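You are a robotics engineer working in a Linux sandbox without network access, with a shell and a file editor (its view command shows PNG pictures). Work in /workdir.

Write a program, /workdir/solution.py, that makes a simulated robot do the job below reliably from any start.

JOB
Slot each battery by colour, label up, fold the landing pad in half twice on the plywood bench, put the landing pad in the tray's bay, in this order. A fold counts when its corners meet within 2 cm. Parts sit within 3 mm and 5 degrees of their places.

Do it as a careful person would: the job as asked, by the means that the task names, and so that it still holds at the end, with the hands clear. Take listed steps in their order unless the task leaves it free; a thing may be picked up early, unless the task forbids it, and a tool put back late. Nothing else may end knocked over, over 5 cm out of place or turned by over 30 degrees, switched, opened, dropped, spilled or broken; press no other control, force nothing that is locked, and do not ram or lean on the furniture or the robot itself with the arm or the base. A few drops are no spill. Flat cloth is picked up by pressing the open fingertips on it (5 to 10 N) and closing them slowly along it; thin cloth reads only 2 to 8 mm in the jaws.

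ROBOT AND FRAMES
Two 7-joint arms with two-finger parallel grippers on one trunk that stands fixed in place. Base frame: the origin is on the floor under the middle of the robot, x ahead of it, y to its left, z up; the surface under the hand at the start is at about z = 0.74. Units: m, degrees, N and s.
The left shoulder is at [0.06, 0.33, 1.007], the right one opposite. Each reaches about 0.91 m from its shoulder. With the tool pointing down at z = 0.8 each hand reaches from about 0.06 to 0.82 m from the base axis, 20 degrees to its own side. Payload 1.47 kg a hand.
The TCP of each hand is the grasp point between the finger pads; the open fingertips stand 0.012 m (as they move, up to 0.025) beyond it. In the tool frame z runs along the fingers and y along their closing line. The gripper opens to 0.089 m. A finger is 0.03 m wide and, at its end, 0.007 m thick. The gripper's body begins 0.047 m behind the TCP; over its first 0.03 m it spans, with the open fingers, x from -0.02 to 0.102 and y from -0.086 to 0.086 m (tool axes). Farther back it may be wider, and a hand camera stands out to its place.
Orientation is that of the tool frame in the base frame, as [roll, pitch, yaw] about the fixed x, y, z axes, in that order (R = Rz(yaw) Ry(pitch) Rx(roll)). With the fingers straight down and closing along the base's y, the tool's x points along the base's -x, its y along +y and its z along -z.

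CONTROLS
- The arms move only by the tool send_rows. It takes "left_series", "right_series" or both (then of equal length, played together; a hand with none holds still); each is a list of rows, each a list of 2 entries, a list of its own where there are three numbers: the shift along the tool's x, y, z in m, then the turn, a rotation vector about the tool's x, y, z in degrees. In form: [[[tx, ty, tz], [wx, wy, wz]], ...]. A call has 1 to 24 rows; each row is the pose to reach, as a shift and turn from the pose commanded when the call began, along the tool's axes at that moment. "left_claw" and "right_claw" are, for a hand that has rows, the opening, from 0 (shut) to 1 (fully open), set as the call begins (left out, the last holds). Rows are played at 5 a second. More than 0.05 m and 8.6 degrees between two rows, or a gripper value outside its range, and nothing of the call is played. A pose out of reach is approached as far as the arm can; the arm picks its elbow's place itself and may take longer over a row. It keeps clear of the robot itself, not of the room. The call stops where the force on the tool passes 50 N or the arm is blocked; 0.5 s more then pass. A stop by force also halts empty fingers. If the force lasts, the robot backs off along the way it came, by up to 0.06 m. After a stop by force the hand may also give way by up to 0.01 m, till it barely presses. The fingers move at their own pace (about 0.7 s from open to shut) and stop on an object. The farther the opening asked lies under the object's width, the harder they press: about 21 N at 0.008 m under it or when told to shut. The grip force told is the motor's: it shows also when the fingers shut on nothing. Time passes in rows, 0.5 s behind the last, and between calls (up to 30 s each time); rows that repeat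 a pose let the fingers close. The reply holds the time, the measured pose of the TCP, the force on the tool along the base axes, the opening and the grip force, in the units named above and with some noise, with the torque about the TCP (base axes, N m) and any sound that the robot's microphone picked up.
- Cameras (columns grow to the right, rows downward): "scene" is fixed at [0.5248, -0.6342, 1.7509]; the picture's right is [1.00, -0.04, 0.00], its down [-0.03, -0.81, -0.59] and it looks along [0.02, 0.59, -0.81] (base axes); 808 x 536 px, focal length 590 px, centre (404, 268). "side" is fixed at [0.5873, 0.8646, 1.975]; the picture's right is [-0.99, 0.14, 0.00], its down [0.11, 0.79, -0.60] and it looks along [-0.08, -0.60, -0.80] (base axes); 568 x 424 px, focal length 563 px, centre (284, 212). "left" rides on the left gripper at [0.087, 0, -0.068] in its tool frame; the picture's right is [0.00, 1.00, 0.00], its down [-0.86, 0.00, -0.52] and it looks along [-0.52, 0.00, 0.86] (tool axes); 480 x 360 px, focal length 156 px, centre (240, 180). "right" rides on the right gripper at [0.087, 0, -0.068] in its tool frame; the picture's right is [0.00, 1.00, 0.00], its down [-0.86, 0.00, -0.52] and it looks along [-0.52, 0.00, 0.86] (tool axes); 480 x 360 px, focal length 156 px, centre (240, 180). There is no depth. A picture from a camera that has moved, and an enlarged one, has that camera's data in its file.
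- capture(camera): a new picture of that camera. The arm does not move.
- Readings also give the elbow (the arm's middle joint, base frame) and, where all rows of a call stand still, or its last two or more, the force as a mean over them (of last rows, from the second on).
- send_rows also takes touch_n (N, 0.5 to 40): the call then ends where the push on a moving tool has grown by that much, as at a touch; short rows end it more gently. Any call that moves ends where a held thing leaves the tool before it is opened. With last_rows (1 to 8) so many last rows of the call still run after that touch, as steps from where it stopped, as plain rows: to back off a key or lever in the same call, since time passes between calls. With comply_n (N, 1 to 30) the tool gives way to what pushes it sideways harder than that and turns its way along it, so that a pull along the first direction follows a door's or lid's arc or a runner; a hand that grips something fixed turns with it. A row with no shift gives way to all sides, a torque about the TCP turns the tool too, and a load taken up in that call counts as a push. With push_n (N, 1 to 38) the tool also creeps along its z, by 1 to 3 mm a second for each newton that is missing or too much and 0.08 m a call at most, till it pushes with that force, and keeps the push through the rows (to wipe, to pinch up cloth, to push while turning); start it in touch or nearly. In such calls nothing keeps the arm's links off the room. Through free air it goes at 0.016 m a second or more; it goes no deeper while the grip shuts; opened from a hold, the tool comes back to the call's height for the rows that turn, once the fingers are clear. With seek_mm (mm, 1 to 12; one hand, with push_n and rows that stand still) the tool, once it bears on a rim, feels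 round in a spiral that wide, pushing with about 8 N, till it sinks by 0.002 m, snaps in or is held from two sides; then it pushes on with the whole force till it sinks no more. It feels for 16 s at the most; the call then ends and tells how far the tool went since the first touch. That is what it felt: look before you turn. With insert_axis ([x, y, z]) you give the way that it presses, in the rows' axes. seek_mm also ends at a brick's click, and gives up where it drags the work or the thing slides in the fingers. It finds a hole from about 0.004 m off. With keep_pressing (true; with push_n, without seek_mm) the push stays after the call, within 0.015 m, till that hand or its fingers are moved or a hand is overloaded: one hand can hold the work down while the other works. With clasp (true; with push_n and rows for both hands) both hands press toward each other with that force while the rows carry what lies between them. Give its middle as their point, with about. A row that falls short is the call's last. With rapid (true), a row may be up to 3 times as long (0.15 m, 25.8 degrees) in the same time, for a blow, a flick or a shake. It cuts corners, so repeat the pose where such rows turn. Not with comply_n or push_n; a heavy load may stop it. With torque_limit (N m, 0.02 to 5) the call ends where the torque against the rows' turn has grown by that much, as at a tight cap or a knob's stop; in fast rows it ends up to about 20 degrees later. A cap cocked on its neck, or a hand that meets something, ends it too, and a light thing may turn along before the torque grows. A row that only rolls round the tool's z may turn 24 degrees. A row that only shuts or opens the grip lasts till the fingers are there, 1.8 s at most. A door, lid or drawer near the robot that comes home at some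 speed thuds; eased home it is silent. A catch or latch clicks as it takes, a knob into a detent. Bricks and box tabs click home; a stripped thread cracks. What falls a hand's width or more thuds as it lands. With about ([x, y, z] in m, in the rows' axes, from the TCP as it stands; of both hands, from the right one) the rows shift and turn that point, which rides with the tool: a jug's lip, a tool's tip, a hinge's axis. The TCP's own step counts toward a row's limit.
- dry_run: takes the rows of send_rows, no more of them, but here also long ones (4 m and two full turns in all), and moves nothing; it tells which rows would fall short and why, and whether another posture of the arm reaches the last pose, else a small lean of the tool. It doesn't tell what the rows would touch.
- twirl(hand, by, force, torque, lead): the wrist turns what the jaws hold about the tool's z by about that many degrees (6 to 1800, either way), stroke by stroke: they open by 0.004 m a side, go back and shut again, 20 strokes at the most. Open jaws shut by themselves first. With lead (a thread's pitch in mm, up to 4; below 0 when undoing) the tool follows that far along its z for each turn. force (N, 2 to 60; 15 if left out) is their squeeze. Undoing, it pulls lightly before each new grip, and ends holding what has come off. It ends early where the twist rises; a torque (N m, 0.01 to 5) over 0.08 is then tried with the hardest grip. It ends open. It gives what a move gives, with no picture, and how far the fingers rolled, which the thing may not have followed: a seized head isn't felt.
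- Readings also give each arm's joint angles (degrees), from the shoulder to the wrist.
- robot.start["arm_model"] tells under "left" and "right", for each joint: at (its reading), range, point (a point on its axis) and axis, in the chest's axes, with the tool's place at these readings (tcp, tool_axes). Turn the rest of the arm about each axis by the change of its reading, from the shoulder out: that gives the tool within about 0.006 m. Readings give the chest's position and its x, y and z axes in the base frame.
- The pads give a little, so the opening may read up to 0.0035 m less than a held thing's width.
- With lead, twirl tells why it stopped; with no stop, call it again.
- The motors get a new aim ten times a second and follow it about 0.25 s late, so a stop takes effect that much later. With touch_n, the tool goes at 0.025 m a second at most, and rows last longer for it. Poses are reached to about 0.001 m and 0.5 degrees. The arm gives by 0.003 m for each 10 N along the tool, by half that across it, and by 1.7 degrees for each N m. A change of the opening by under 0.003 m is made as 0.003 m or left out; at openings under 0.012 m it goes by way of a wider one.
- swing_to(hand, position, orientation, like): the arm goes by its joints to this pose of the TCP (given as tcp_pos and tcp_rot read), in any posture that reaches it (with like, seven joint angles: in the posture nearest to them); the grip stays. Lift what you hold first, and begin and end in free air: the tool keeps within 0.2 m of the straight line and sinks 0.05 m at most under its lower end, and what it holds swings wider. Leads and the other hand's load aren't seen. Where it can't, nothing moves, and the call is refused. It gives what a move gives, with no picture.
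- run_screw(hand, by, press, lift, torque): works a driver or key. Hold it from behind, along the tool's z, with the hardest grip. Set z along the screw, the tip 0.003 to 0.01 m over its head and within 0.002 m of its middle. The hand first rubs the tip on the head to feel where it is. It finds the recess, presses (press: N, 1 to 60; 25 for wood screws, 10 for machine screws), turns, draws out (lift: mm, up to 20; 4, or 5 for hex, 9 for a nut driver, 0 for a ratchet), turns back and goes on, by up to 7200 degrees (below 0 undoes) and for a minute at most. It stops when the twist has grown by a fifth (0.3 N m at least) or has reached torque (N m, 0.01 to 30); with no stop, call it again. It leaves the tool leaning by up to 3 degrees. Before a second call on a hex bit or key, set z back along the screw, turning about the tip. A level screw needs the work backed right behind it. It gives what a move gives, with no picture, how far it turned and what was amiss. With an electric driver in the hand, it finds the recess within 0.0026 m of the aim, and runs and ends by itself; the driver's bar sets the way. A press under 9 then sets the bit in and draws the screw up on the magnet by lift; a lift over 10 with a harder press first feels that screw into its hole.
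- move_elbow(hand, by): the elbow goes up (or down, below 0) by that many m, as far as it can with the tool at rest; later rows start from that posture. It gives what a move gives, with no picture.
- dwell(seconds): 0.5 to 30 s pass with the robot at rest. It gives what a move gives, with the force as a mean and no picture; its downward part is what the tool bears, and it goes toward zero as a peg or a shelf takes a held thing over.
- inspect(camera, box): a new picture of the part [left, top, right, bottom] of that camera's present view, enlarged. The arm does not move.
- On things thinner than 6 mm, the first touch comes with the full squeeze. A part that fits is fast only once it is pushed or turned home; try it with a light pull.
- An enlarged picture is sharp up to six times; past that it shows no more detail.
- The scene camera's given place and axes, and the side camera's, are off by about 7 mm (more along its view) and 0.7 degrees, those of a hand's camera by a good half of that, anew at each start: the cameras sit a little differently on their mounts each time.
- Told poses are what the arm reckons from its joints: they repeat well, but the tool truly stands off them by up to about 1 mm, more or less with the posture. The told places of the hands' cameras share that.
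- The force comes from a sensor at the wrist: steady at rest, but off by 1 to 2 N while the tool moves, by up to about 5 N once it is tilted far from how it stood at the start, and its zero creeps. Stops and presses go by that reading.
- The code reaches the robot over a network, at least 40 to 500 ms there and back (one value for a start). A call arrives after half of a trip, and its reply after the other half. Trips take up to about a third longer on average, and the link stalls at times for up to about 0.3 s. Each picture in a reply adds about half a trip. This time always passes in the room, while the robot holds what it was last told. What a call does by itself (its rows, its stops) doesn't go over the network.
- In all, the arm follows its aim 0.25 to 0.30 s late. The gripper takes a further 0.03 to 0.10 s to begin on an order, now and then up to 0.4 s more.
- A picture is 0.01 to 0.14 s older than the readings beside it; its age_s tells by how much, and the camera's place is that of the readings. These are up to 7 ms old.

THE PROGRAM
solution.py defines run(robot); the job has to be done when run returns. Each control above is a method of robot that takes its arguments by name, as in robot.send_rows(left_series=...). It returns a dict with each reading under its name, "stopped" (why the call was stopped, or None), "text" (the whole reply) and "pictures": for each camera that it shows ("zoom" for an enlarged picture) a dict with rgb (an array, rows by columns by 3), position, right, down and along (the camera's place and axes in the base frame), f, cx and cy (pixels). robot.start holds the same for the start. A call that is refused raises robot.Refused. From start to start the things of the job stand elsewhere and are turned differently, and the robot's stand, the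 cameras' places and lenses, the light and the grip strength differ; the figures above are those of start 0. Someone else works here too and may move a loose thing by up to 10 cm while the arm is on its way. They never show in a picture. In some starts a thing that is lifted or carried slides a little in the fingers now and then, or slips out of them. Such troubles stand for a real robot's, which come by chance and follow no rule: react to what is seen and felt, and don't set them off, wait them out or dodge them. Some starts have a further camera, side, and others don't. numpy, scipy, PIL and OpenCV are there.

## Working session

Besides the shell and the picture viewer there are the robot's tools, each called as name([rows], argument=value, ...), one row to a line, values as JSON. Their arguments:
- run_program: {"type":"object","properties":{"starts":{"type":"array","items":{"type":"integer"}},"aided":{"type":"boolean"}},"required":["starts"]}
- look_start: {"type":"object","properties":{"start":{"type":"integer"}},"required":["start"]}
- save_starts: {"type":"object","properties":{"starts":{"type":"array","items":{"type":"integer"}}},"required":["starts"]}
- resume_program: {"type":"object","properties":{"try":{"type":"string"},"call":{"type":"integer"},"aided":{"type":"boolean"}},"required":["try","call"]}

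Start 0 reads:
time_s: 0.0
left_tcp_pos: [0.4259, 0.1819, 1.0563]
left_tcp_rot: [180.0, 0.0, -179.9]
left_ft_force: [0.0, 0.0, 0.0]
left_wrist_torque: [0.0, 0.0, 0.0]
left_grip_width: 0.0888
left_finger_force: 0.1
left_joint angles: [39.1, -17.0, -14.6, 119.1, -4.3, 77.4, -153.9]
left_elbow: [0.039, 0.3641, 1.302]
right_tcp_pos: [0.416, -0.203, 1.0591]
right_tcp_rot: [-180.0, 0.0, 180.0]
right_ft_force: [0.0, 0.0, 0.0]
right_wrist_torque: [0.0, 0.0, 0.0]
right_grip_width: 0.0888
right_finger_force: 0.0
right_joint angles: [80.3, -32.1, -46.6, 120.5, -22.9, 83.4, -138.8]
right_elbow: [0.0768, -0.46, 1.2739]
chest position: [0.0001, -0.0001, 1.0071]
chest axes: [[1.0, 0.0004, 0.0], [-0.0004, 1.0, 0.0], [0.0, 0.0, 1.0]]
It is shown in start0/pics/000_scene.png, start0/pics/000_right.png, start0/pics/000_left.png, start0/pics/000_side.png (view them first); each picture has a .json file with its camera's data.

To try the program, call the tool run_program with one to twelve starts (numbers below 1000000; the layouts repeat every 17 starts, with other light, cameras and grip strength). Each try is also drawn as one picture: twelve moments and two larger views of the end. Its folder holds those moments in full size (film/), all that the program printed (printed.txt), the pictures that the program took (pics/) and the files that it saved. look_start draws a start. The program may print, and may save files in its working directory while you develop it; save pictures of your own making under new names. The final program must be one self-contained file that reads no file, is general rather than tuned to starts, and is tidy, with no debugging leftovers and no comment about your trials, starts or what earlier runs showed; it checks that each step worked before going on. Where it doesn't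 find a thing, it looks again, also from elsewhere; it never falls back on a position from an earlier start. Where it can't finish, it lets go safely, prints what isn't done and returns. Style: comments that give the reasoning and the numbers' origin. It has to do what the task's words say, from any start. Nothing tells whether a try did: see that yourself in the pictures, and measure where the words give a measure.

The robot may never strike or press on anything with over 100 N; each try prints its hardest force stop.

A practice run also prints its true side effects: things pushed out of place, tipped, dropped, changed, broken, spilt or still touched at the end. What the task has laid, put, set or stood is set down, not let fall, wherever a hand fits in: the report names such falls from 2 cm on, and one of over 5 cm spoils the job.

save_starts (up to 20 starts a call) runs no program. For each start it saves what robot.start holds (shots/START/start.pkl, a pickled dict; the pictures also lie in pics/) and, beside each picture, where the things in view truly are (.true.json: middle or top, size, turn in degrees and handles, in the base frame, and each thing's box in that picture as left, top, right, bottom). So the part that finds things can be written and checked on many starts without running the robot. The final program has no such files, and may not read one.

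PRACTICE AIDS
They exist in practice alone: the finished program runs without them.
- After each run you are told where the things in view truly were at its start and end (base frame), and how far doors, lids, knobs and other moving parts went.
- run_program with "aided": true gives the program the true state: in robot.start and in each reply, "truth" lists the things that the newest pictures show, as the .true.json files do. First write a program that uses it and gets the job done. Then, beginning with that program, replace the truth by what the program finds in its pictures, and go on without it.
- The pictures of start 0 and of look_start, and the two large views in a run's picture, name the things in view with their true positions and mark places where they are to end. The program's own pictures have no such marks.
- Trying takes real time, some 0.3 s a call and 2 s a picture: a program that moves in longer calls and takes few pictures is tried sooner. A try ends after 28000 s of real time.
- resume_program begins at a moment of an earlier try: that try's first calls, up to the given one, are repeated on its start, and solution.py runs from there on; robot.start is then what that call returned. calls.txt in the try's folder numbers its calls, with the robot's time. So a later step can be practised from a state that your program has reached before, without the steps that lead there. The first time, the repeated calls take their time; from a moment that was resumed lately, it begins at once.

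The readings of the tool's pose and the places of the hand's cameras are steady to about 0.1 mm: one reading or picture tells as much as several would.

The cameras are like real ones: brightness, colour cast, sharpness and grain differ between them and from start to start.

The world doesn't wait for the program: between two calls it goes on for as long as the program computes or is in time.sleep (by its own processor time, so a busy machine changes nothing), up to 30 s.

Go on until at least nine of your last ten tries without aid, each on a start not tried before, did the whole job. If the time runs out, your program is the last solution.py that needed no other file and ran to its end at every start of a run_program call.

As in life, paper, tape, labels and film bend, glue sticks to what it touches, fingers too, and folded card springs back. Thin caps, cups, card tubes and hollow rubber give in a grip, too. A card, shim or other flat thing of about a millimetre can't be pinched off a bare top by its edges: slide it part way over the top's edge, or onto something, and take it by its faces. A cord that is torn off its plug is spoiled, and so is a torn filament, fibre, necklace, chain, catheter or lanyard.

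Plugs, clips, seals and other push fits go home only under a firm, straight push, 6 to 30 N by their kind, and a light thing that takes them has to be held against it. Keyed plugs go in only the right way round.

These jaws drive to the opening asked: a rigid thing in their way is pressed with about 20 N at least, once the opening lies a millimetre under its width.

```bash
cd /workdir; ls -laR . | head -50; cat start0/pics/*.json; nproc; free -g; python3 -c "import sys, numpy, scipy, cv2, PIL; print(sys.version, numpy.__version__, scipy.__version__, cv2.__version__, PIL.__version__)"
```

```text
.:
total 16
drwxr-xr-x  4 agent agent 4096 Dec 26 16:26 .
drwxr-xr-x 22 root  root  4096 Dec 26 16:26 ..
drwxr-xr-x  2 agent agent 4096 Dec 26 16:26 pics
drwxr-xr-x  3 agent agent 4096 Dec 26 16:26 start0

./pics:
total 8
drwxr-xr-x 2 agent agent 4096 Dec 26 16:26 .
drwxr-xr-x 4 agent agent 4096 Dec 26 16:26 ..

./start0:
total 12
drwxr-xr-x 3 agent agent 4096 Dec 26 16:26 .
drwxr-xr-x 4 agent agent 4096 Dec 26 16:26 ..
drwxr-xr-x 2 agent agent 4096 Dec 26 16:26 pics

./start0/pics:
total 1348
drwxr-xr-x 2 agent agent   4096 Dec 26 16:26 .
drwxr-xr-x 3 agent agent   4096 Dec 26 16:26 ..
-rw-r--r-- 1 agent agent    195 Jan  1  1970 000_left.json
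-rw-r--r-- 1 agent agent 212691 Jan  1  1970 000_left.png
-rw-r--r-- 1 agent agent    194 Jan  1  1970 000_right.json
-rw-r--r-- 1 agent agent 203250 Jan  1  1970 000_right.png
-rw-r--r-- 1 agent agent    199 Jan  1  1970 000_scene.json
-rw-r--r-- 1 agent agent 589149 Jan  1  1970 000_scene.png
-rw-r--r-- 1 agent agent    196 Jan  1  1970 000_side.json
-rw-r--r-- 1 agent agent 347011 Jan  1  1970 000_side.png
{"position": [0.339, 0.1812, 1.1244], "right": [-0.0015, 1.0, -0.0006], "down": [0.8552, 0.0016, 0.5182], "along": [0.5182, 0.0003, -0.8552], "f": 155.5, "cx": 240.0, "cy": 180.0, "age_s": 0.013}{"position": [0.3297, -0.2037, 1.1269], "right": [-0.0008, 1.0, -0.0005], "down": [0.8549, 0.0009, 0.5188], "along": [0.5188, 0.0, -0.8549], "f": 155.5, "cx": 240.0, "cy": 180.0, "age_s": 0.035}{"position": [0.5248, -0.6342, 1.7509], "right": [0.9993, -0.0362, 0.0], "down": [-0.0291, -0.8051, -0.5925], "along": [0.0214, 0.5921, -0.8056], "f": 589.8, "cx": 404.0, "cy": 268.0, "age_s": 0.044}{"position": [0.5873, 0.8646, 1.975], "right": [-0.9906, 0.137, 0.0], "down": [0.1093, 0.7898, -0.6035], "along": [-0.0827, -0.5978, -0.7974], "f": 562.7, "cx": 284.0, "cy": 212.0, "age_s": 0.077}2
               total        used        free      shared  buff/cache   available
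Mem:               3           0           3           0           0           3
Swap:              0           0           0
3.13.15 (main, Aug  5 2026, 12:25:43) [GCC 15.3.0] 2.3.5 1.16.1 4.12.0 12.3.0
```

View /workdir/start0/pics/000_scene.png

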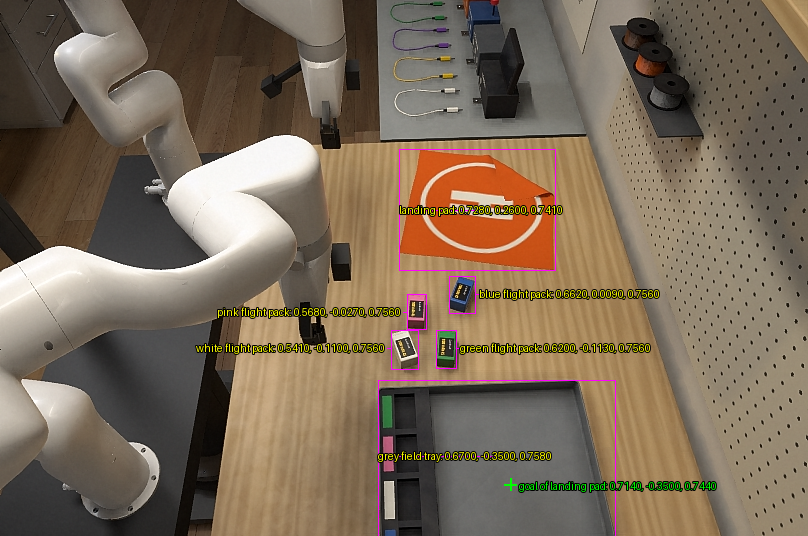

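View /workdir/start0/pics/000_right.png

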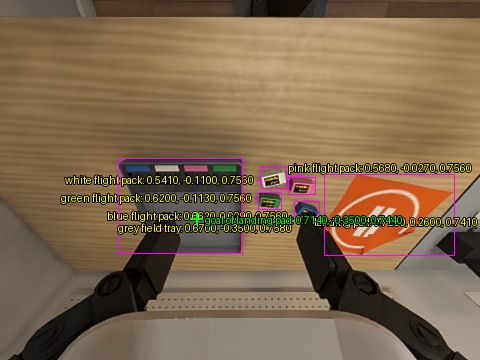

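View /workdir/start0/pics/000_left.png

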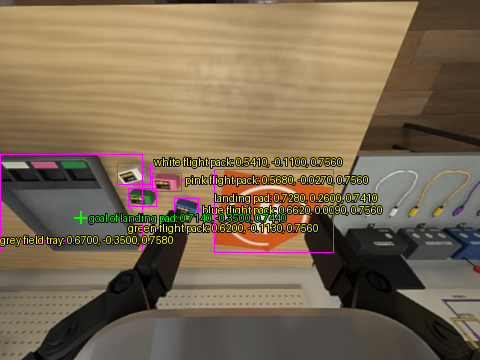

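View /workdir/start0/pics/000_side.png

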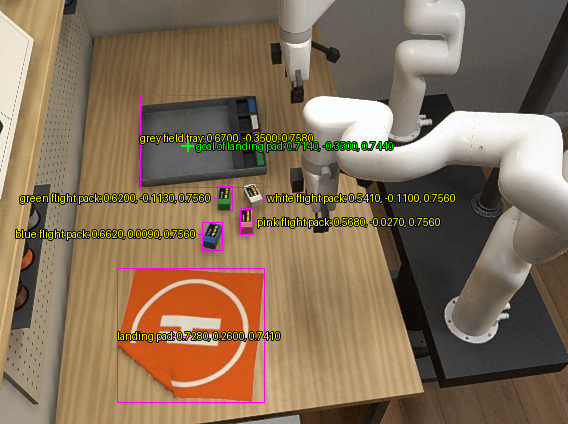

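save_starts(starts=[0,1,2,3,4,5,6,7,8,9,10,11,12,13,14,15,16])

```text
shots/0: start.pkl, pics/000_scene.true.json, pics/000_right.true.json, pics/000_left.true.json, pics/000_side.true.json
shots/1: start.pkl, pics/000_scene.true.json, pics/000_right.true.json, pics/000_left.true.json, pics/000_side.true.json
shots/2: start.pkl, pics/000_scene.true.json, pics/000_right.true.json, pics/000_left.true.json, pics/000_side.true.json
shots/3: start.pkl, pics/000_scene.true.json, pics/000_right.true.json, pics/000_left.true.json, pics/000_side.true.json
shots/4: start.pkl, pics/000_scene.true.json, pics/000_right.true.json, pics/000_left.true.json, pics/000_side.true.json
shots/5: start.pkl, pics/000_scene.true.json, pics/000_right.true.json, pics/000_left.true.json, pics/000_side.true.json
shots/6: start.pkl, pics/000_scene.true.json, pics/000_right.true.json, pics/000_left.true.json, pics/000_side.true.json
shots/7: start.pkl, pics/000_scene.true.json, pics/000_right.true.json, pics/000_left.true.json, pics/000_side.true.json
shots/8: start.pkl, pics/000_scene.true.json, pics/000_right.true.json, pics/000_left.true.json, pics/000_side.true.json
shots/9: start.pkl, pics/000_scene.true.json, pics/000_right.true.json, pics/000_left.true.json, pics/000_side.true.json
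shots/10: start.pkl, pics/000_scene.true.json, pics/000_right.true.json, pics/000_left.true.json, pics/000_side.true.json
shots/11: start.pkl, pics/000_scene.true.json, pics/000_right.true.json, pics/000_left.true.json, pics/000_side.true.json
shots/12: start.pkl, pics/000_scene.true.json, pics/000_right.true.json, pics/000_left.true.json, pics/000_side.true.json
shots/13: start.pkl, pics/000_scene.true.json, pics/000_right.true.json, pics/000_left.true.json, pics/000_side.true.json
shots/14: start.pkl, pics/000_scene.true.json, pics/000_right.true.json, pics/000_left.true.json, pics/000_side.true.json
shots/15: start.pkl, pics/000_scene.true.json, pics/000_right.true.json, pics/000_left.true.json, pics/000_side.true.json
shots/16: start.pkl, pics/000_scene.true.json, pics/000_right.true.json, pics/000_left.true.json, pics/000_side.true.json
```

```bash
cd /workdir; ls shots/0 shots/0/pics; cat shots/0/pics/000_scene.true.json; echo; python3 -c "
import pickle
d=pickle.load(open('shots/0/start.pkl','rb'))
for k,v in d.items():
    if k=='pictures':
        for c,p in v.items(): print(c,{a:(b if a!='rgb' else b.shape) for a,b in p.items()})
    else: print(k,repr(v))
"
```

```text
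shots/0:
pics
start.pkl

shots/0/pics:
000_left.json
000_left.png
000_left.true.json
000_right.json
000_right.png
000_right.true.json
000_scene.json
000_scene.png
000_scene.true.json
000_side.json
000_side.png
000_side.true.json
{"time_s": 0.0, "things": [{"name": "green flight pack", "centre": [0.62, -0.113, 0.756], "size": [0.062, 0.034, 0.033], "yaw": -98.0, "tilt": 0, "foot_top_z": [0.74, 0.773], "box": [436, 330, 456, 368]}, {"name": "pink flight pack", "centre": [0.568, -0.027, 0.756], "size": [0.062, 0.034, 0.033], "yaw": -95.0, "tilt": 0, "foot_top_z": [0.74, 0.773], "box": [407, 294, 426, 329]}, {"name": "white flight pack", "centre": [0.541, -0.11, 0.756], "size": [0.062, 0.034, 0.033], "yaw": -74.0, "tilt": 0, "foot_top_z": [0.74, 0.773], "box": [391, 330, 418, 369]}, {"name": "blue flight pack", "centre": [0.662, 0.009, 0.756], "size": [0.062, 0.034, 0.033], "yaw": -113.0, "tilt": 0, "foot_top_z": [0.74, 0.773], "box": [449, 276, 475, 313]}, {"name": "landing pad", "centre": [0.728, 0.26, 0.741], "corners": [[0.539, 0.133, 0.741], [0.864, 0.073, 0.741], [0.898, 0.283, 0.75], [0.603, 0.454, 0.741]], "top_z": 0.752, "own_corners": [[0.603, 0.454, 0.741], [0.539, 0.133, 0.741], [0.864, 0.073, 0.741], [0.789, 0.272, 0.741]], "lies_open": 0.88, "box": [399, 149, 555, 270]}, {"name": "plywood bench", "top": [0.625, -0.225, 0.74], "size": [1.41, 0.8], "yaw": -90.0}, {"name": "tray's bay", "top": [0.714, -0.35, 0.744], "size": [0.302, 0.264], "yaw": -90.0}, {"name": "grey field tray", "centre": [0.67, -0.35, 0.758], "size": [0.31, 0.36, 0.036], "yaw": -90.0, "tilt": 0, "foot_top_z": [0.74, 0.776], "box": [378, 380, 615, 536]}]}
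stopped None
text 'time_s: 0.0\nleft_tcp_pos: [0.4259, 0.1819, 1.0563]\nleft_tcp_rot: [180.0, 0.0, -179.9]\nleft_ft_force: [0.0, 0.0, 0.0]\nleft_wrist_torque: [0.0, 0.0, 0.0]\nleft_grip_width: 0.0888\nleft_finger_force: 0.1\nleft_joint angles: [39.1, -17.0, -14.6, 119.1, -4.3, 77.4, -153.9]\nleft_elbow: [0.039, 0.3641, 1.302]\nright_tcp_pos: [0.416, -0.203, 1.0591]\nright_tcp_rot: [-180.0, 0.0, 180.0]\nright_ft_force: [0.0, 0.0, 0.0]\nright_wrist_torque: [0.0, 0.0, 0.0]\nright_grip_width: 0.0888\nright_finger_force: 0.0\nright_joint angles: [80.3, -32.1, -46.6, 120.5, -22.9, 83.4, -138.8]\nright_elbow: [0.0768, -0.46, 1.2739]\nchest position: [0.0001, -0.0001, 1.0071]\nchest axes: [[1.0, 0.0004, 0.0], [-0.0004, 1.0, 0.0], [0.0, 0.0, 1.0]]'
time_s 0.0
left_tcp_pos [0.4259, 0.1819, 1.0563]
left_tcp_rot [180.0, 0.0, -179.9]
left_ft_force [0.0, 0.0, 0.0]
left_wrist_torque [0.0, 0.0, 0.0]
left_grip_width 0.0888
left_finger_force 0.1
left_joint angles [39.1, -17.0, -14.6, 119.1, -4.3, 77.4, -153.9]
left_elbow [0.039, 0.3641, 1.302]
right_tcp_pos [0.416, -0.203, 1.0591]
right_tcp_rot [-180.0, 0.0, 180.0]
right_ft_force [0.0, 0.0, 0.0]
right_wrist_torque [0.0, 0.0, 0.0]
right_grip_width 0.0888
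right_finger_force 0.0
right_joint angles [80.3, -32.1, -46.6, 120.5, -22.9, 83.4, -138.8]
right_elbow [0.0768, -0.46, 1.2739]
chest position [0.0001, -0.0001, 1.0071]
chest axes [[1.0, 0.0004, 0.0], [-0.0004, 1.0, 0.0], [0.0, 0.0, 1.0]]
scene {'position': array([ 0.5248, -0.6342,  1.7509]), 'right': array([ 0.9993, -0.0362,  0.    ]), 'down': array([-0.0291, -0.8051, -0.5925]), 'along': array([ 0.0214,  0.5921, -0.8056]), 'f': 589.8, 'cx': 404.0, 'cy': 268.0, 'age_s': 0.044, 'rgb': (536, 808, 3)}
right {'position': array([ 0.3297, -0.2037,  1.1269]), 'right': array([-8.e-04,  1.e+00, -5.e-04]), 'down': array([0.8549, 0.0009, 0.5188]), 'along': array([ 0.5188,  0.    , -0.8549]), 'f': 155.5, 'cx': 240.0, 'cy': 180.0, 'age_s': 0.035, 'rgb': (360, 480, 3)}
left {'position': array([0.339 , 0.1812, 1.1244]), 'right': array([-1.5e-03,  1.0e+00, -6.0e-04]), 'down': array([0.8552, 0.0016, 0.5182]), 'along': array([ 5.182e-01,  3.000e-04, -8.552e-01]), 'f': 155.5, 'cx': 240.0, 'cy': 180.0, 'age_s': 0.013, 'rgb': (360, 480, 3)}
side {'position': array([0.5873, 0.8646, 1.975 ]), 'right': array([-0.9906,  0.137 ,  0.    ]), 'down': array([ 0.1093,  0.7898, -0.6035]), 'along': array([-0.0827, -0.5978, -0.7974]), 'f': 562.7, 'cx': 284.0, 'cy': 212.0, 'age_s': 0.077, 'rgb': (424, 568, 3)}
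arm_model {'left': {'at': [39.09, -17.04, -14.62, 119.13, -4.34, 77.39, -153.93], 'range': [[-175.0, 175.0], [-116.0, 118.0], [-175.0, 175.0], [-3.0, 181.0], [-175.0, 175.0], [-95.0, 178.0], [-175.0, 175.0]], 'point': [[0.06, 0.33, 0.0], [0.06, 0.33, 0.0], [-0.0066, 0.3841, 0.2801], [0.0394, 0.3638, 0.295], [0.3575, 0.2149, 0.2958], [0.3575, 0.2149, 0.2958], [0.4258, 0.1815, 0.1989]], 'axis': [[0.0, 0.0, -1.0], [0.6306, 0.7761, 0.0], [0.2274, -0.1847, -0.9561], [0.4229, 0.9032, -0.0739], [-0.8769, 0.4284, 0.2179], [0.439, 0.8985, -0.0001], [-0.0004, 0.0002, 1.0]], 'slides': [False, False, False, False, False, False, False], 'tcp': [0.4259, 0.1815, 0.0491], 'tool_axes': [[-1.0, -0.0005, -0.0004], [-0.0005, 1.0, -0.0002], [0.0004, -0.0002, -1.0]]}, 'right': {'at': [80.28, -32.12, -46.63, 120.47, -22.93, 83.38, -138.8], 'range': [[-175.0, 175.0], [-116.0, 118.0], [-175.0, 175.0], [-3.0, 181.0], [-175.0, 175.0], [-95.0, 178.0], [-175.0, 175.0]], 'point': [[0.06, -0.33, 0.0], [0.06, -0.33, 0.0], [0.0337, -0.4835, 0.2482], [0.0765, -0.4599, 0.2673], [0.3586, -0.2532, 0.2989], [0.3586, -0.2532, 0.2989], [0.4158, -0.2031, 0.2019]], 'axis': [[0.0, 0.0, 1.0], [-0.9857, 0.1688, 0.0], [-0.0897, -0.5241, 0.8469], [-0.5729, 0.7228, 0.3865], [0.7477, 0.6541, -0.1148], [-0.6585, 0.7526, -0.0005], [0.0006, -0.0001, -1.0]], 'slides': [False, False, False, False, False, False, False], 'tcp': [0.4159, -0.2032, 0.0522], 'tool_axes': [[-1.0, 0.0003, -0.0006], [0.0003, 1.0, -0.0001], [0.0006, -0.0001, -1.0]]}}
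```

```bash
cd /workdir; python3 -c "
import json,glob
for s in range(17):
    seen={}
    for f in sorted(glob.glob(f'shots/{s}/pics/*.true.json')):
        for t in json.load(open(f))['things']:
            seen.setdefault(t['name'],t)
    print('==',s)
    for n,t in seen.items():
        t={k:v for k,v in t.items() if k not in('box','name','foot_top_z')}
        print('  ',n,json.dumps(t).replace('\"',''))
"
python3 -c "
from PIL import Image
for k,rng in enumerate([range(0,6),range(6,12),range(12,17)]):
    im=Image.new('RGB',(808*2,536*3))
    for i,s in enumerate(rng):
        im.paste(Image.open(f'shots/{s}/pics/000_scene.png'),((i%2)*808,(i//2)*536))
    im.save(f'/tmp/m{k}.png')
"
```

```text
== 0
   green flight pack {centre: [0.62, -0.113, 0.756], size: [0.062, 0.034, 0.033], yaw: -98.0, tilt: 0}
   pink flight pack {centre: [0.568, -0.027, 0.756], size: [0.062, 0.034, 0.033], yaw: -95.0, tilt: 0}
   white flight pack {centre: [0.541, -0.11, 0.756], size: [0.062, 0.034, 0.033], yaw: -74.0, tilt: 0}
   blue flight pack {centre: [0.662, 0.009, 0.756], size: [0.062, 0.034, 0.033], yaw: -113.0, tilt: 0}
   landing pad {centre: [0.728, 0.26, 0.741], corners: [[0.539, 0.133, 0.741], [0.864, 0.073, 0.741], [0.898, 0.283, 0.75], [0.603, 0.454, 0.741]], top_z: 0.752, own_corners: [[0.603, 0.454, 0.741], [0.539, 0.133, 0.741], [0.864, 0.073, 0.741], [0.789, 0.272, 0.741]], lies_open: 0.88}
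   plywood bench {top: [0.625, -0.225, 0.74], size: [1.41, 0.8], yaw: -90.0}
   tray's bay {top: [0.714, -0.35, 0.744], size: [0.302, 0.264], yaw: -90.0}
   grey field tray {centre: [0.67, -0.35, 0.758], size: [0.31, 0.36, 0.036], yaw: -90.0, tilt: 0}
== 1
   green flight pack {centre: [0.621, -0.187, 0.756], size: [0.062, 0.034, 0.033], yaw: -103.0, tilt: 0}
   pink flight pack {centre: [0.532, -0.118, 0.756], size: [0.062, 0.034, 0.033], yaw: -58.0, tilt: 0}
   white flight pack {centre: [0.527, -0.215, 0.756], size: [0.062, 0.034, 0.033], yaw: -88.0, tilt: 0}
   blue flight pack {centre: [0.633, -0.063, 0.756], size: [0.062, 0.034, 0.033], yaw: -109.0, tilt: 0}
   landing pad {centre: [0.607, 0.151, 0.741], corners: [[0.428, 0.01, 0.741], [0.757, -0.026, 0.741], [0.776, 0.187, 0.75], [0.469, 0.334, 0.741]], top_z: 0.752, own_corners: [[0.469, 0.334, 0.741], [0.428, 0.01, 0.741], [0.757, -0.026, 0.741], [0.668, 0.167, 0.741]], lies_open: 0.88}
   plywood bench {top: [0.625, -0.325, 0.74], size: [1.41, 0.8], yaw: -90.0}
   tray's bay {top: [0.714, -0.45, 0.744], size: [0.302, 0.264], yaw: -90.0}
   grey field tray {centre: [0.67, -0.45, 0.758], size: [0.31, 0.36, 0.036], yaw: -90.0, tilt: 0}
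== 2
   green flight pack {centre: [0.625, -0.108, 0.756], size: [0.062, 0.034, 0.033], yaw: -74.0, tilt: 0}
   pink flight pack {centre: [0.543, 0.014, 0.756], size: [0.062, 0.034, 0.033], yaw: -91.0, tilt: 0}
   white flight pack {centre: [0.549, -0.097, 0.756], size: [0.062, 0.034, 0.033], yaw: -73.0, tilt: 0}
   blue flight pack {centre: [0.615, 0.042, 0.756], size: [0.062, 0.034, 0.033], yaw: -106.0, tilt: 0}
   landing pad {centre: [0.62, 0.303, 0.741], corners: [[0.458, 0.467, 0.741], [0.461, 0.14, 0.741], [0.791, 0.148, 0.741], [0.782, 0.361, 0.75]], top_z: 0.752, own_corners: [[0.458, 0.467, 0.741], [0.461, 0.14, 0.741], [0.791, 0.148, 0.741], [0.677, 0.327, 0.741]], lies_open: 0.88}
   plywood bench {top: [0.625, -0.225, 0.74], size: [1.41, 0.8], yaw: -90.0}
   tray's bay {top: [0.714, -0.35, 0.744], size: [0.302, 0.264], yaw: -90.0}
   grey field tray {centre: [0.67, -0.35, 0.758], size: [0.31, 0.36, 0.036], yaw: -90.0, tilt: 0}
== 3
   green flight pack {centre: [0.614, -0.195, 0.756], size: [0.062, 0.034, 0.033], yaw: -85.0, tilt: 0}
   pink flight pack {centre: [0.533, -0.056, 0.757], size: [0.062, 0.034, 0.033], yaw: -74.0, tilt: 1}
   white flight pack {centre: [0.551, -0.185, 0.756], size: [0.062, 0.034, 0.033], yaw: -79.0, tilt: 0}
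   blue flight pack {centre: [0.621, -0.062, 0.756], size: [0.062, 0.034, 0.033], yaw: -89.0, tilt: 0}
   landing pad {centre: [0.607, 0.132, 0.741], corners: [[0.43, 0.278, 0.741], [0.464, -0.048, 0.741], [0.796, -0.003, 0.741], [0.77, 0.201, 0.742]], top_z: 0.752, own_corners: [[0.43, 0.278, 0.741], [0.464, -0.048, 0.741], [0.796, -0.003, 0.741], [0.66, 0.16, 0.741]], lies_open: 0.89}
   plywood bench {top: [0.625, -0.325, 0.74], size: [1.41, 0.8], yaw: -90.0}
   tray's bay {top: [0.714, -0.45, 0.744], size: [0.302, 0.264], yaw: -90.0}
== 4
   green flight pack {centre: [0.646, -0.225, 0.756], size: [0.062, 0.034, 0.033], yaw: -112.0, tilt: 0}
   pink flight pack {centre: [0.568, -0.121, 0.756], size: [0.062, 0.034, 0.033], yaw: -112.0, tilt: 0}
   white flight pack {centre: [0.572, -0.218, 0.756], size: [0.062, 0.034, 0.033], yaw: -120.0, tilt: 0}
   blue flight pack {centre: [0.651, -0.054, 0.756], size: [0.062, 0.034, 0.033], yaw: -75.0, tilt: 0}
   landing pad {centre: [0.671, 0.148, 0.741], corners: [[0.517, 0.318, 0.741], [0.507, -0.009, 0.741], [0.837, -0.014, 0.741], [0.836, 0.199, 0.75]], top_z: 0.752, own_corners: [[0.517, 0.318, 0.741], [0.507, -0.009, 0.741], [0.837, -0.014, 0.741], [0.73, 0.169, 0.741]], lies_open: 0.88}
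   plywood bench {top: [0.625, -0.325, 0.74], size: [1.41, 0.8], yaw: -90.0}
   tray's bay {top: [0.714, -0.45, 0.744], size: [0.302, 0.264], yaw: -90.0}
   grey field tray {centre: [0.67, -0.45, 0.758], size: [0.31, 0.36, 0.036], yaw: -90.0, tilt: 0}
== 5
   green flight pack {centre: [0.632, -0.166, 0.756], size: [0.062, 0.034, 0.033], yaw: -82.0, tilt: 0}
   pink flight pack {centre: [0.542, -0.04, 0.756], size: [0.062, 0.034, 0.033], yaw: -106.0, tilt: 0}
   white flight pack {centre: [0.557, -0.144, 0.756], size: [0.062, 0.034, 0.033], yaw: -87.0, tilt: 0}
   blue flight pack {centre: [0.64, -0.029, 0.756], size: [0.062, 0.034, 0.033], yaw: -72.0, tilt: 0}
   landing pad {centre: [0.617, 0.171, 0.741], corners: [[0.452, 0.332, 0.741], [0.462, 0.005, 0.741], [0.792, 0.02, 0.741], [0.777, 0.233, 0.75]], top_z: 0.752, own_corners: [[0.452, 0.332, 0.741], [0.462, 0.005, 0.741], [0.792, 0.02, 0.741], [0.674, 0.196, 0.741]], lies_open: 0.89}
   plywood bench {top: [0.625, -0.275, 0.74], size: [1.41, 0.8], yaw: -90.0}
   tray's bay {top: [0.714, -0.4, 0.744], size: [0.302, 0.264], yaw: -90.0}
   grey field tray {centre: [0.67, -0.4, 0.758], size: [0.31, 0.36, 0.036], yaw: -90.0, tilt: 0}
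== 6
   green flight pack {centre: [0.635, -0.203, 0.756], size: [0.062, 0.034, 0.033], yaw: -100.0, tilt: 0}
   pink flight pack {centre: [0.571, -0.061, 0.756], size: [0.062, 0.034, 0.033], yaw: -113.0, tilt: 0}
   white flight pack {centre: [0.563, -0.204, 0.756], size: [0.062, 0.034, 0.033], yaw: -72.0, tilt: 0}
   blue flight pack {centre: [0.666, -0.069, 0.756], size: [0.062, 0.034, 0.033], yaw: -88.0, tilt: 0}
   landing pad {centre: [0.719, 0.181, 0.741], corners: [[0.525, 0.063, 0.741], [0.847, -0.012, 0.741], [0.891, 0.197, 0.75], [0.604, 0.38, 0.741]], top_z: 0.752, own_corners: [[0.604, 0.38, 0.741], [0.525, 0.063, 0.741], [0.847, -0.012, 0.741], [0.782, 0.19, 0.741]], lies_open: 0.89}
   plywood bench {top: [0.625, -0.325, 0.74], size: [1.41, 0.8], yaw: -90.0}
   tray's bay {top: [0.714, -0.45, 0.744], size: [0.302, 0.264], yaw: -90.0}
   grey field tray {centre: [0.67, -0.45, 0.758], size: [0.31, 0.36, 0.036], yaw: -90.0, tilt: 0}
== 7
   green flight pack {centre: [0.653, -0.112, 0.756], size: [0.062, 0.034, 0.033], yaw: -77.0, tilt: 0}
   pink flight pack {centre: [0.518, 0.018, 0.756], size: [0.062, 0.034, 0.033], yaw: -97.0, tilt: 0}
   white flight pack {centre: [0.562, -0.12, 0.756], size: [0.062, 0.034, 0.033], yaw: -77.0, tilt: 0}
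   blue flight pack {centre: [0.631, 0.012, 0.756], size: [0.062, 0.034, 0.033], yaw: -71.0, tilt: 0}
   landing pad {centre: [0.699, 0.296, 0.741], corners: [[0.526, 0.448, 0.741], [0.553, 0.122, 0.741], [0.881, 0.154, 0.741], [0.857, 0.365, 0.75]], top_z: 0.752, own_corners: [[0.526, 0.448, 0.741], [0.553, 0.122, 0.741], [0.881, 0.154, 0.741], [0.755, 0.324, 0.741]], lies_open: 0.88}
   plywood bench {top: [0.625, -0.225, 0.74], size: [1.41, 0.8], yaw: -90.0}
   tray's bay {top: [0.714, -0.35, 0.744], size: [0.302, 0.264], yaw: -90.0}
   grey field tray {centre: [0.67, -0.35, 0.758], size: [0.31, 0.36, 0.036], yaw: -90.0, tilt: 0}
== 8
   green flight pack {centre: [0.643, -0.079, 0.756], size: [0.062, 0.034, 0.033], yaw: -81.0, tilt: 0}
   pink flight pack {centre: [0.566, 0.032, 0.756], size: [0.062, 0.034, 0.033], yaw: -83.0, tilt: 0}
   white flight pack {centre: [0.57, -0.139, 0.756], size: [0.062, 0.034, 0.033], yaw: -95.0, tilt: 0}
   blue flight pack {centre: [0.637, 0.04, 0.756], size: [0.062, 0.034, 0.033], yaw: -87.0, tilt: 0}
   landing pad {centre: [0.683, 0.241, 0.741], corners: [[0.504, 0.101, 0.741], [0.832, 0.064, 0.741], [0.852, 0.276, 0.75], [0.545, 0.425, 0.741]], top_z: 0.752, own_corners: [[0.545, 0.425, 0.741], [0.504, 0.101, 0.741], [0.832, 0.064, 0.741], [0.744, 0.257, 0.741]], lies_open: 0.88}
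   plywood bench {top: [0.625, -0.225, 0.74], size: [1.41, 0.8], yaw: -90.0}
   tray's bay {top: [0.714, -0.35, 0.744], size: [0.302, 0.264], yaw: -90.0}
   grey field tray {centre: [0.67, -0.35, 0.758], size: [0.31, 0.36, 0.036], yaw: -90.0, tilt: 0}
== 9
   green flight pack {centre: [0.628, -0.166, 0.756], size: [0.062, 0.034, 0.033], yaw: -98.0, tilt: 0}
   pink flight pack {centre: [0.574, -0.06, 0.756], size: [0.062, 0.034, 0.033], yaw: -69.0, tilt: 0}
   white flight pack {centre: [0.532, -0.152, 0.756], size: [0.062, 0.034, 0.033], yaw: -82.0, tilt: 0}
   blue flight pack {centre: [0.639, -0.023, 0.756], size: [0.062, 0.034, 0.033], yaw: -81.0, tilt: 0}
   landing pad {centre: [0.697, 0.206, 0.741], corners: [[0.503, 0.086, 0.741], [0.825, 0.014, 0.741], [0.868, 0.223, 0.75], [0.58, 0.404, 0.741]], top_z: 0.752, own_corners: [[0.58, 0.404, 0.741], [0.503, 0.086, 0.741], [0.825, 0.014, 0.741], [0.759, 0.215, 0.741]], lies_open: 0.88}
   plywood bench {top: [0.625, -0.275, 0.74], size: [1.41, 0.8], yaw: -90.0}
   tray's bay {top: [0.714, -0.4, 0.744], size: [0.302, 0.264], yaw: -90.0}
   grey field tray {centre: [0.67, -0.4, 0.758], size: [0.31, 0.36, 0.036], yaw: -90.0, tilt: 0}
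== 10
   green flight pack {centre: [0.656, -0.137, 0.756], size: [0.062, 0.034, 0.033], yaw: -112.0, tilt: 0}
   pink flight pack {centre: [0.53, -0.078, 0.756], size: [0.062, 0.034, 0.033], yaw: -102.0, tilt: 0}
   white flight pack {centre: [0.553, -0.178, 0.756], size: [0.062, 0.034, 0.033], yaw: -111.0, tilt: 0}
   blue flight pack {centre: [0.66, -0.048, 0.756], size: [0.062, 0.034, 0.033], yaw: -76.0, tilt: 0}
   landing pad {centre: [0.682, 0.2, 0.741], corners: [[0.487, 0.322, 0.741], [0.566, 0.004, 0.741], [0.885, 0.089, 0.741], [0.826, 0.294, 0.75]], top_z: 0.752, own_corners: [[0.487, 0.322, 0.741], [0.566, 0.004, 0.741], [0.885, 0.089, 0.741], [0.733, 0.237, 0.741]], lies_open: 0.89}
   plywood bench {top: [0.625, -0.275, 0.74], size: [1.41, 0.8], yaw: -90.0}
   tray's bay {top: [0.714, -0.4, 0.744], size: [0.302, 0.264], yaw: -90.0}
   grey field tray {centre: [0.67, -0.4, 0.758], size: [0.31, 0.36, 0.036], yaw: -90.0, tilt: 0}
== 11
   green flight pack {centre: [0.627, -0.217, 0.756], size: [0.062, 0.034, 0.033], yaw: -97.0, tilt: 0}
   pink flight pack {centre: [0.531, -0.084, 0.756], size: [0.062, 0.034, 0.033], yaw: -88.0, tilt: 0}
   white flight pack {centre: [0.552, -0.174, 0.756], size: [0.062, 0.034, 0.033], yaw: -82.0, tilt: 0}
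   blue flight pack {centre: [0.608, -0.072, 0.756], size: [0.062, 0.034, 0.033], yaw: -93.0, tilt: 0}
   landing pad {centre: [0.626, 0.127, 0.741], corners: [[0.451, 0.276, 0.741], [0.483, -0.05, 0.741], [0.811, -0.012, 0.741], [0.783, 0.199, 0.75]], top_z: 0.752, own_corners: [[0.451, 0.276, 0.741], [0.483, -0.05, 0.741], [0.811, -0.012, 0.741], [0.682, 0.156, 0.741]], lies_open: 0.88}
   plywood bench {top: [0.625, -0.325, 0.74], size: [1.41, 0.8], yaw: -90.0}
   tray's bay {top: [0.714, -0.45, 0.744], size: [0.302, 0.264], yaw: -90.0}
== 12
   green flight pack {centre: [0.714, -0.038, 0.756], size: [0.062, 0.034, 0.033], yaw: -89.0, tilt: 0}
   pink flight pack {centre: [0.573, 0.136, 0.756], size: [0.062, 0.034, 0.033], yaw: -71.0, tilt: 0}
   white flight pack {centre: [0.603, -0.04, 0.756], size: [0.062, 0.034, 0.033], yaw: -76.0, tilt: 0}
   blue flight pack {centre: [0.674, 0.098, 0.756], size: [0.062, 0.034, 0.033], yaw: -98.0, tilt: 0}
   landing pad {centre: [0.735, 0.343, 0.741], corners: [[0.577, 0.51, 0.741], [0.575, 0.183, 0.741], [0.905, 0.186, 0.741], [0.899, 0.399, 0.75]], top_z: 0.752, own_corners: [[0.577, 0.51, 0.741], [0.575, 0.183, 0.741], [0.905, 0.186, 0.741], [0.793, 0.367, 0.741]], lies_open: 0.88}
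   plywood bench {top: [0.675, -0.125, 0.74], size: [1.41, 0.8], yaw: -90.0}
   tray's bay {top: [0.764, -0.25, 0.744], size: [0.302, 0.264], yaw: -90.0}
   grey field tray {centre: [0.72, -0.25, 0.758], size: [0.31, 0.36, 0.036], yaw: -90.0, tilt: 0}
== 13
   green flight pack {centre: [0.672, -0.087, 0.756], size: [0.062, 0.034, 0.033], yaw: -95.0, tilt: 0}
   pink flight pack {centre: [0.522, 0.023, 0.756], size: [0.062, 0.034, 0.033], yaw: -79.0, tilt: 0}
   white flight pack {centre: [0.521, -0.073, 0.756], size: [0.062, 0.034, 0.033], yaw: -81.0, tilt: 0}
   blue flight pack {centre: [0.639, 0.076, 0.756], size: [0.062, 0.034, 0.033], yaw: -69.0, tilt: 0}
   landing pad {centre: [0.696, 0.274, 0.741], corners: [[0.522, 0.127, 0.741], [0.851, 0.102, 0.741], [0.863, 0.315, 0.75], [0.552, 0.453, 0.741]], top_z: 0.752, own_corners: [[0.552, 0.453, 0.741], [0.522, 0.127, 0.741], [0.851, 0.102, 0.741], [0.756, 0.292, 0.741]], lies_open: 0.88}
   plywood bench {top: [0.625, -0.175, 0.74], size: [1.41, 0.8], yaw: -90.0}
   tray's bay {top: [0.714, -0.3, 0.744], size: [0.302, 0.264], yaw: -90.0}
   grey field tray {centre: [0.67, -0.3, 0.758], size: [0.31, 0.36, 0.036], yaw: -90.0, tilt: 0}
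== 14
   green flight pack {centre: [0.667, -0.139, 0.756], size: [0.062, 0.034, 0.033], yaw: -65.0, tilt: 0}
   pink flight pack {centre: [0.577, -0.002, 0.756], size: [0.062, 0.034, 0.033], yaw: -84.0, tilt: 0}
   white flight pack {centre: [0.567, -0.124, 0.756], size: [0.062, 0.034, 0.033], yaw: -118.0, tilt: 0}
   blue flight pack {centre: [0.652, -0.018, 0.756], size: [0.062, 0.034, 0.033], yaw: -95.0, tilt: 0}
   landing pad {centre: [0.6, 0.225, 0.741], corners: [[0.416, 0.091, 0.741], [0.743, 0.043, 0.741], [0.77, 0.255, 0.75], [0.468, 0.414, 0.741]], top_z: 0.752, own_corners: [[0.468, 0.414, 0.741], [0.416, 0.091, 0.741], [0.743, 0.043, 0.741], [0.661, 0.239, 0.741]], lies_open: 0.88}
   plywood bench {top: [0.625, -0.275, 0.74], size: [1.41, 0.8], yaw: -90.0}
   tray's bay {top: [0.714, -0.4, 0.744], size: [0.302, 0.264], yaw: -90.0}
   grey field tray {centre: [0.67, -0.4, 0.758], size: [0.31, 0.36, 0.036], yaw: -90.0, tilt: 0}
== 15
   green flight pack {centre: [0.665, -0.072, 0.756], size: [0.062, 0.034, 0.033], yaw: -89.0, tilt: 0}
   pink flight pack {centre: [0.526, -0.024, 0.756], size: [0.062, 0.034, 0.033], yaw: -81.0, tilt: 0}
   white flight pack {centre: [0.575, -0.107, 0.756], size: [0.062, 0.034, 0.033], yaw: -106.0, tilt: 0}
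   blue flight pack {centre: [0.635, 0.04, 0.756], size: [0.062, 0.034, 0.033], yaw: -105.0, tilt: 0}
   landing pad {centre: [0.697, 0.306, 0.741], corners: [[0.537, 0.472, 0.741], [0.536, 0.145, 0.741], [0.866, 0.149, 0.741], [0.86, 0.362, 0.75]], top_z: 0.752, own_corners: [[0.537, 0.472, 0.741], [0.536, 0.145, 0.741], [0.866, 0.149, 0.741], [0.755, 0.33, 0.741]], lies_open: 0.88}
   plywood bench {top: [0.625, -0.225, 0.74], size: [1.41, 0.8], yaw: -90.0}
   tray's bay {top: [0.714, -0.35, 0.744], size: [0.302, 0.264], yaw: -90.0}
   grey field tray {centre: [0.67, -0.35, 0.758], size: [0.31, 0.36, 0.036], yaw: -90.0, tilt: 0}
== 16
   green flight pack {centre: [0.624, -0.235, 0.756], size: [0.062, 0.034, 0.033], yaw: -59.0, tilt: 0}
   pink flight pack {centre: [0.532, -0.066, 0.756], size: [0.062, 0.034, 0.033], yaw: -104.0, tilt: 0}
   white flight pack {centre: [0.52, -0.178, 0.756], size: [0.062, 0.034, 0.033], yaw: -109.0, tilt: 0}
   blue flight pack {centre: [0.669, -0.097, 0.756], size: [0.062, 0.034, 0.033], yaw: -101.0, tilt: 0}
   landing pad {centre: [0.601, 0.171, 0.741], corners: [[0.435, 0.331, 0.741], [0.447, 0.003, 0.741], [0.777, 0.021, 0.741], [0.761, 0.234, 0.75]], top_z: 0.752, own_corners: [[0.435, 0.331, 0.741], [0.447, 0.003, 0.741], [0.777, 0.021, 0.741], [0.658, 0.197, 0.741]], lies_open: 0.88}
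   plywood bench {top: [0.625, -0.325, 0.74], size: [1.41, 0.8], yaw: -90.0}
   tray's bay {top: [0.714, -0.45, 0.744], size: [0.302, 0.264], yaw: -90.0}
   grey field tray {centre: [0.67, -0.45, 0.758], size: [0.31, 0.36, 0.036], yaw: -90.0, tilt: 0}
```

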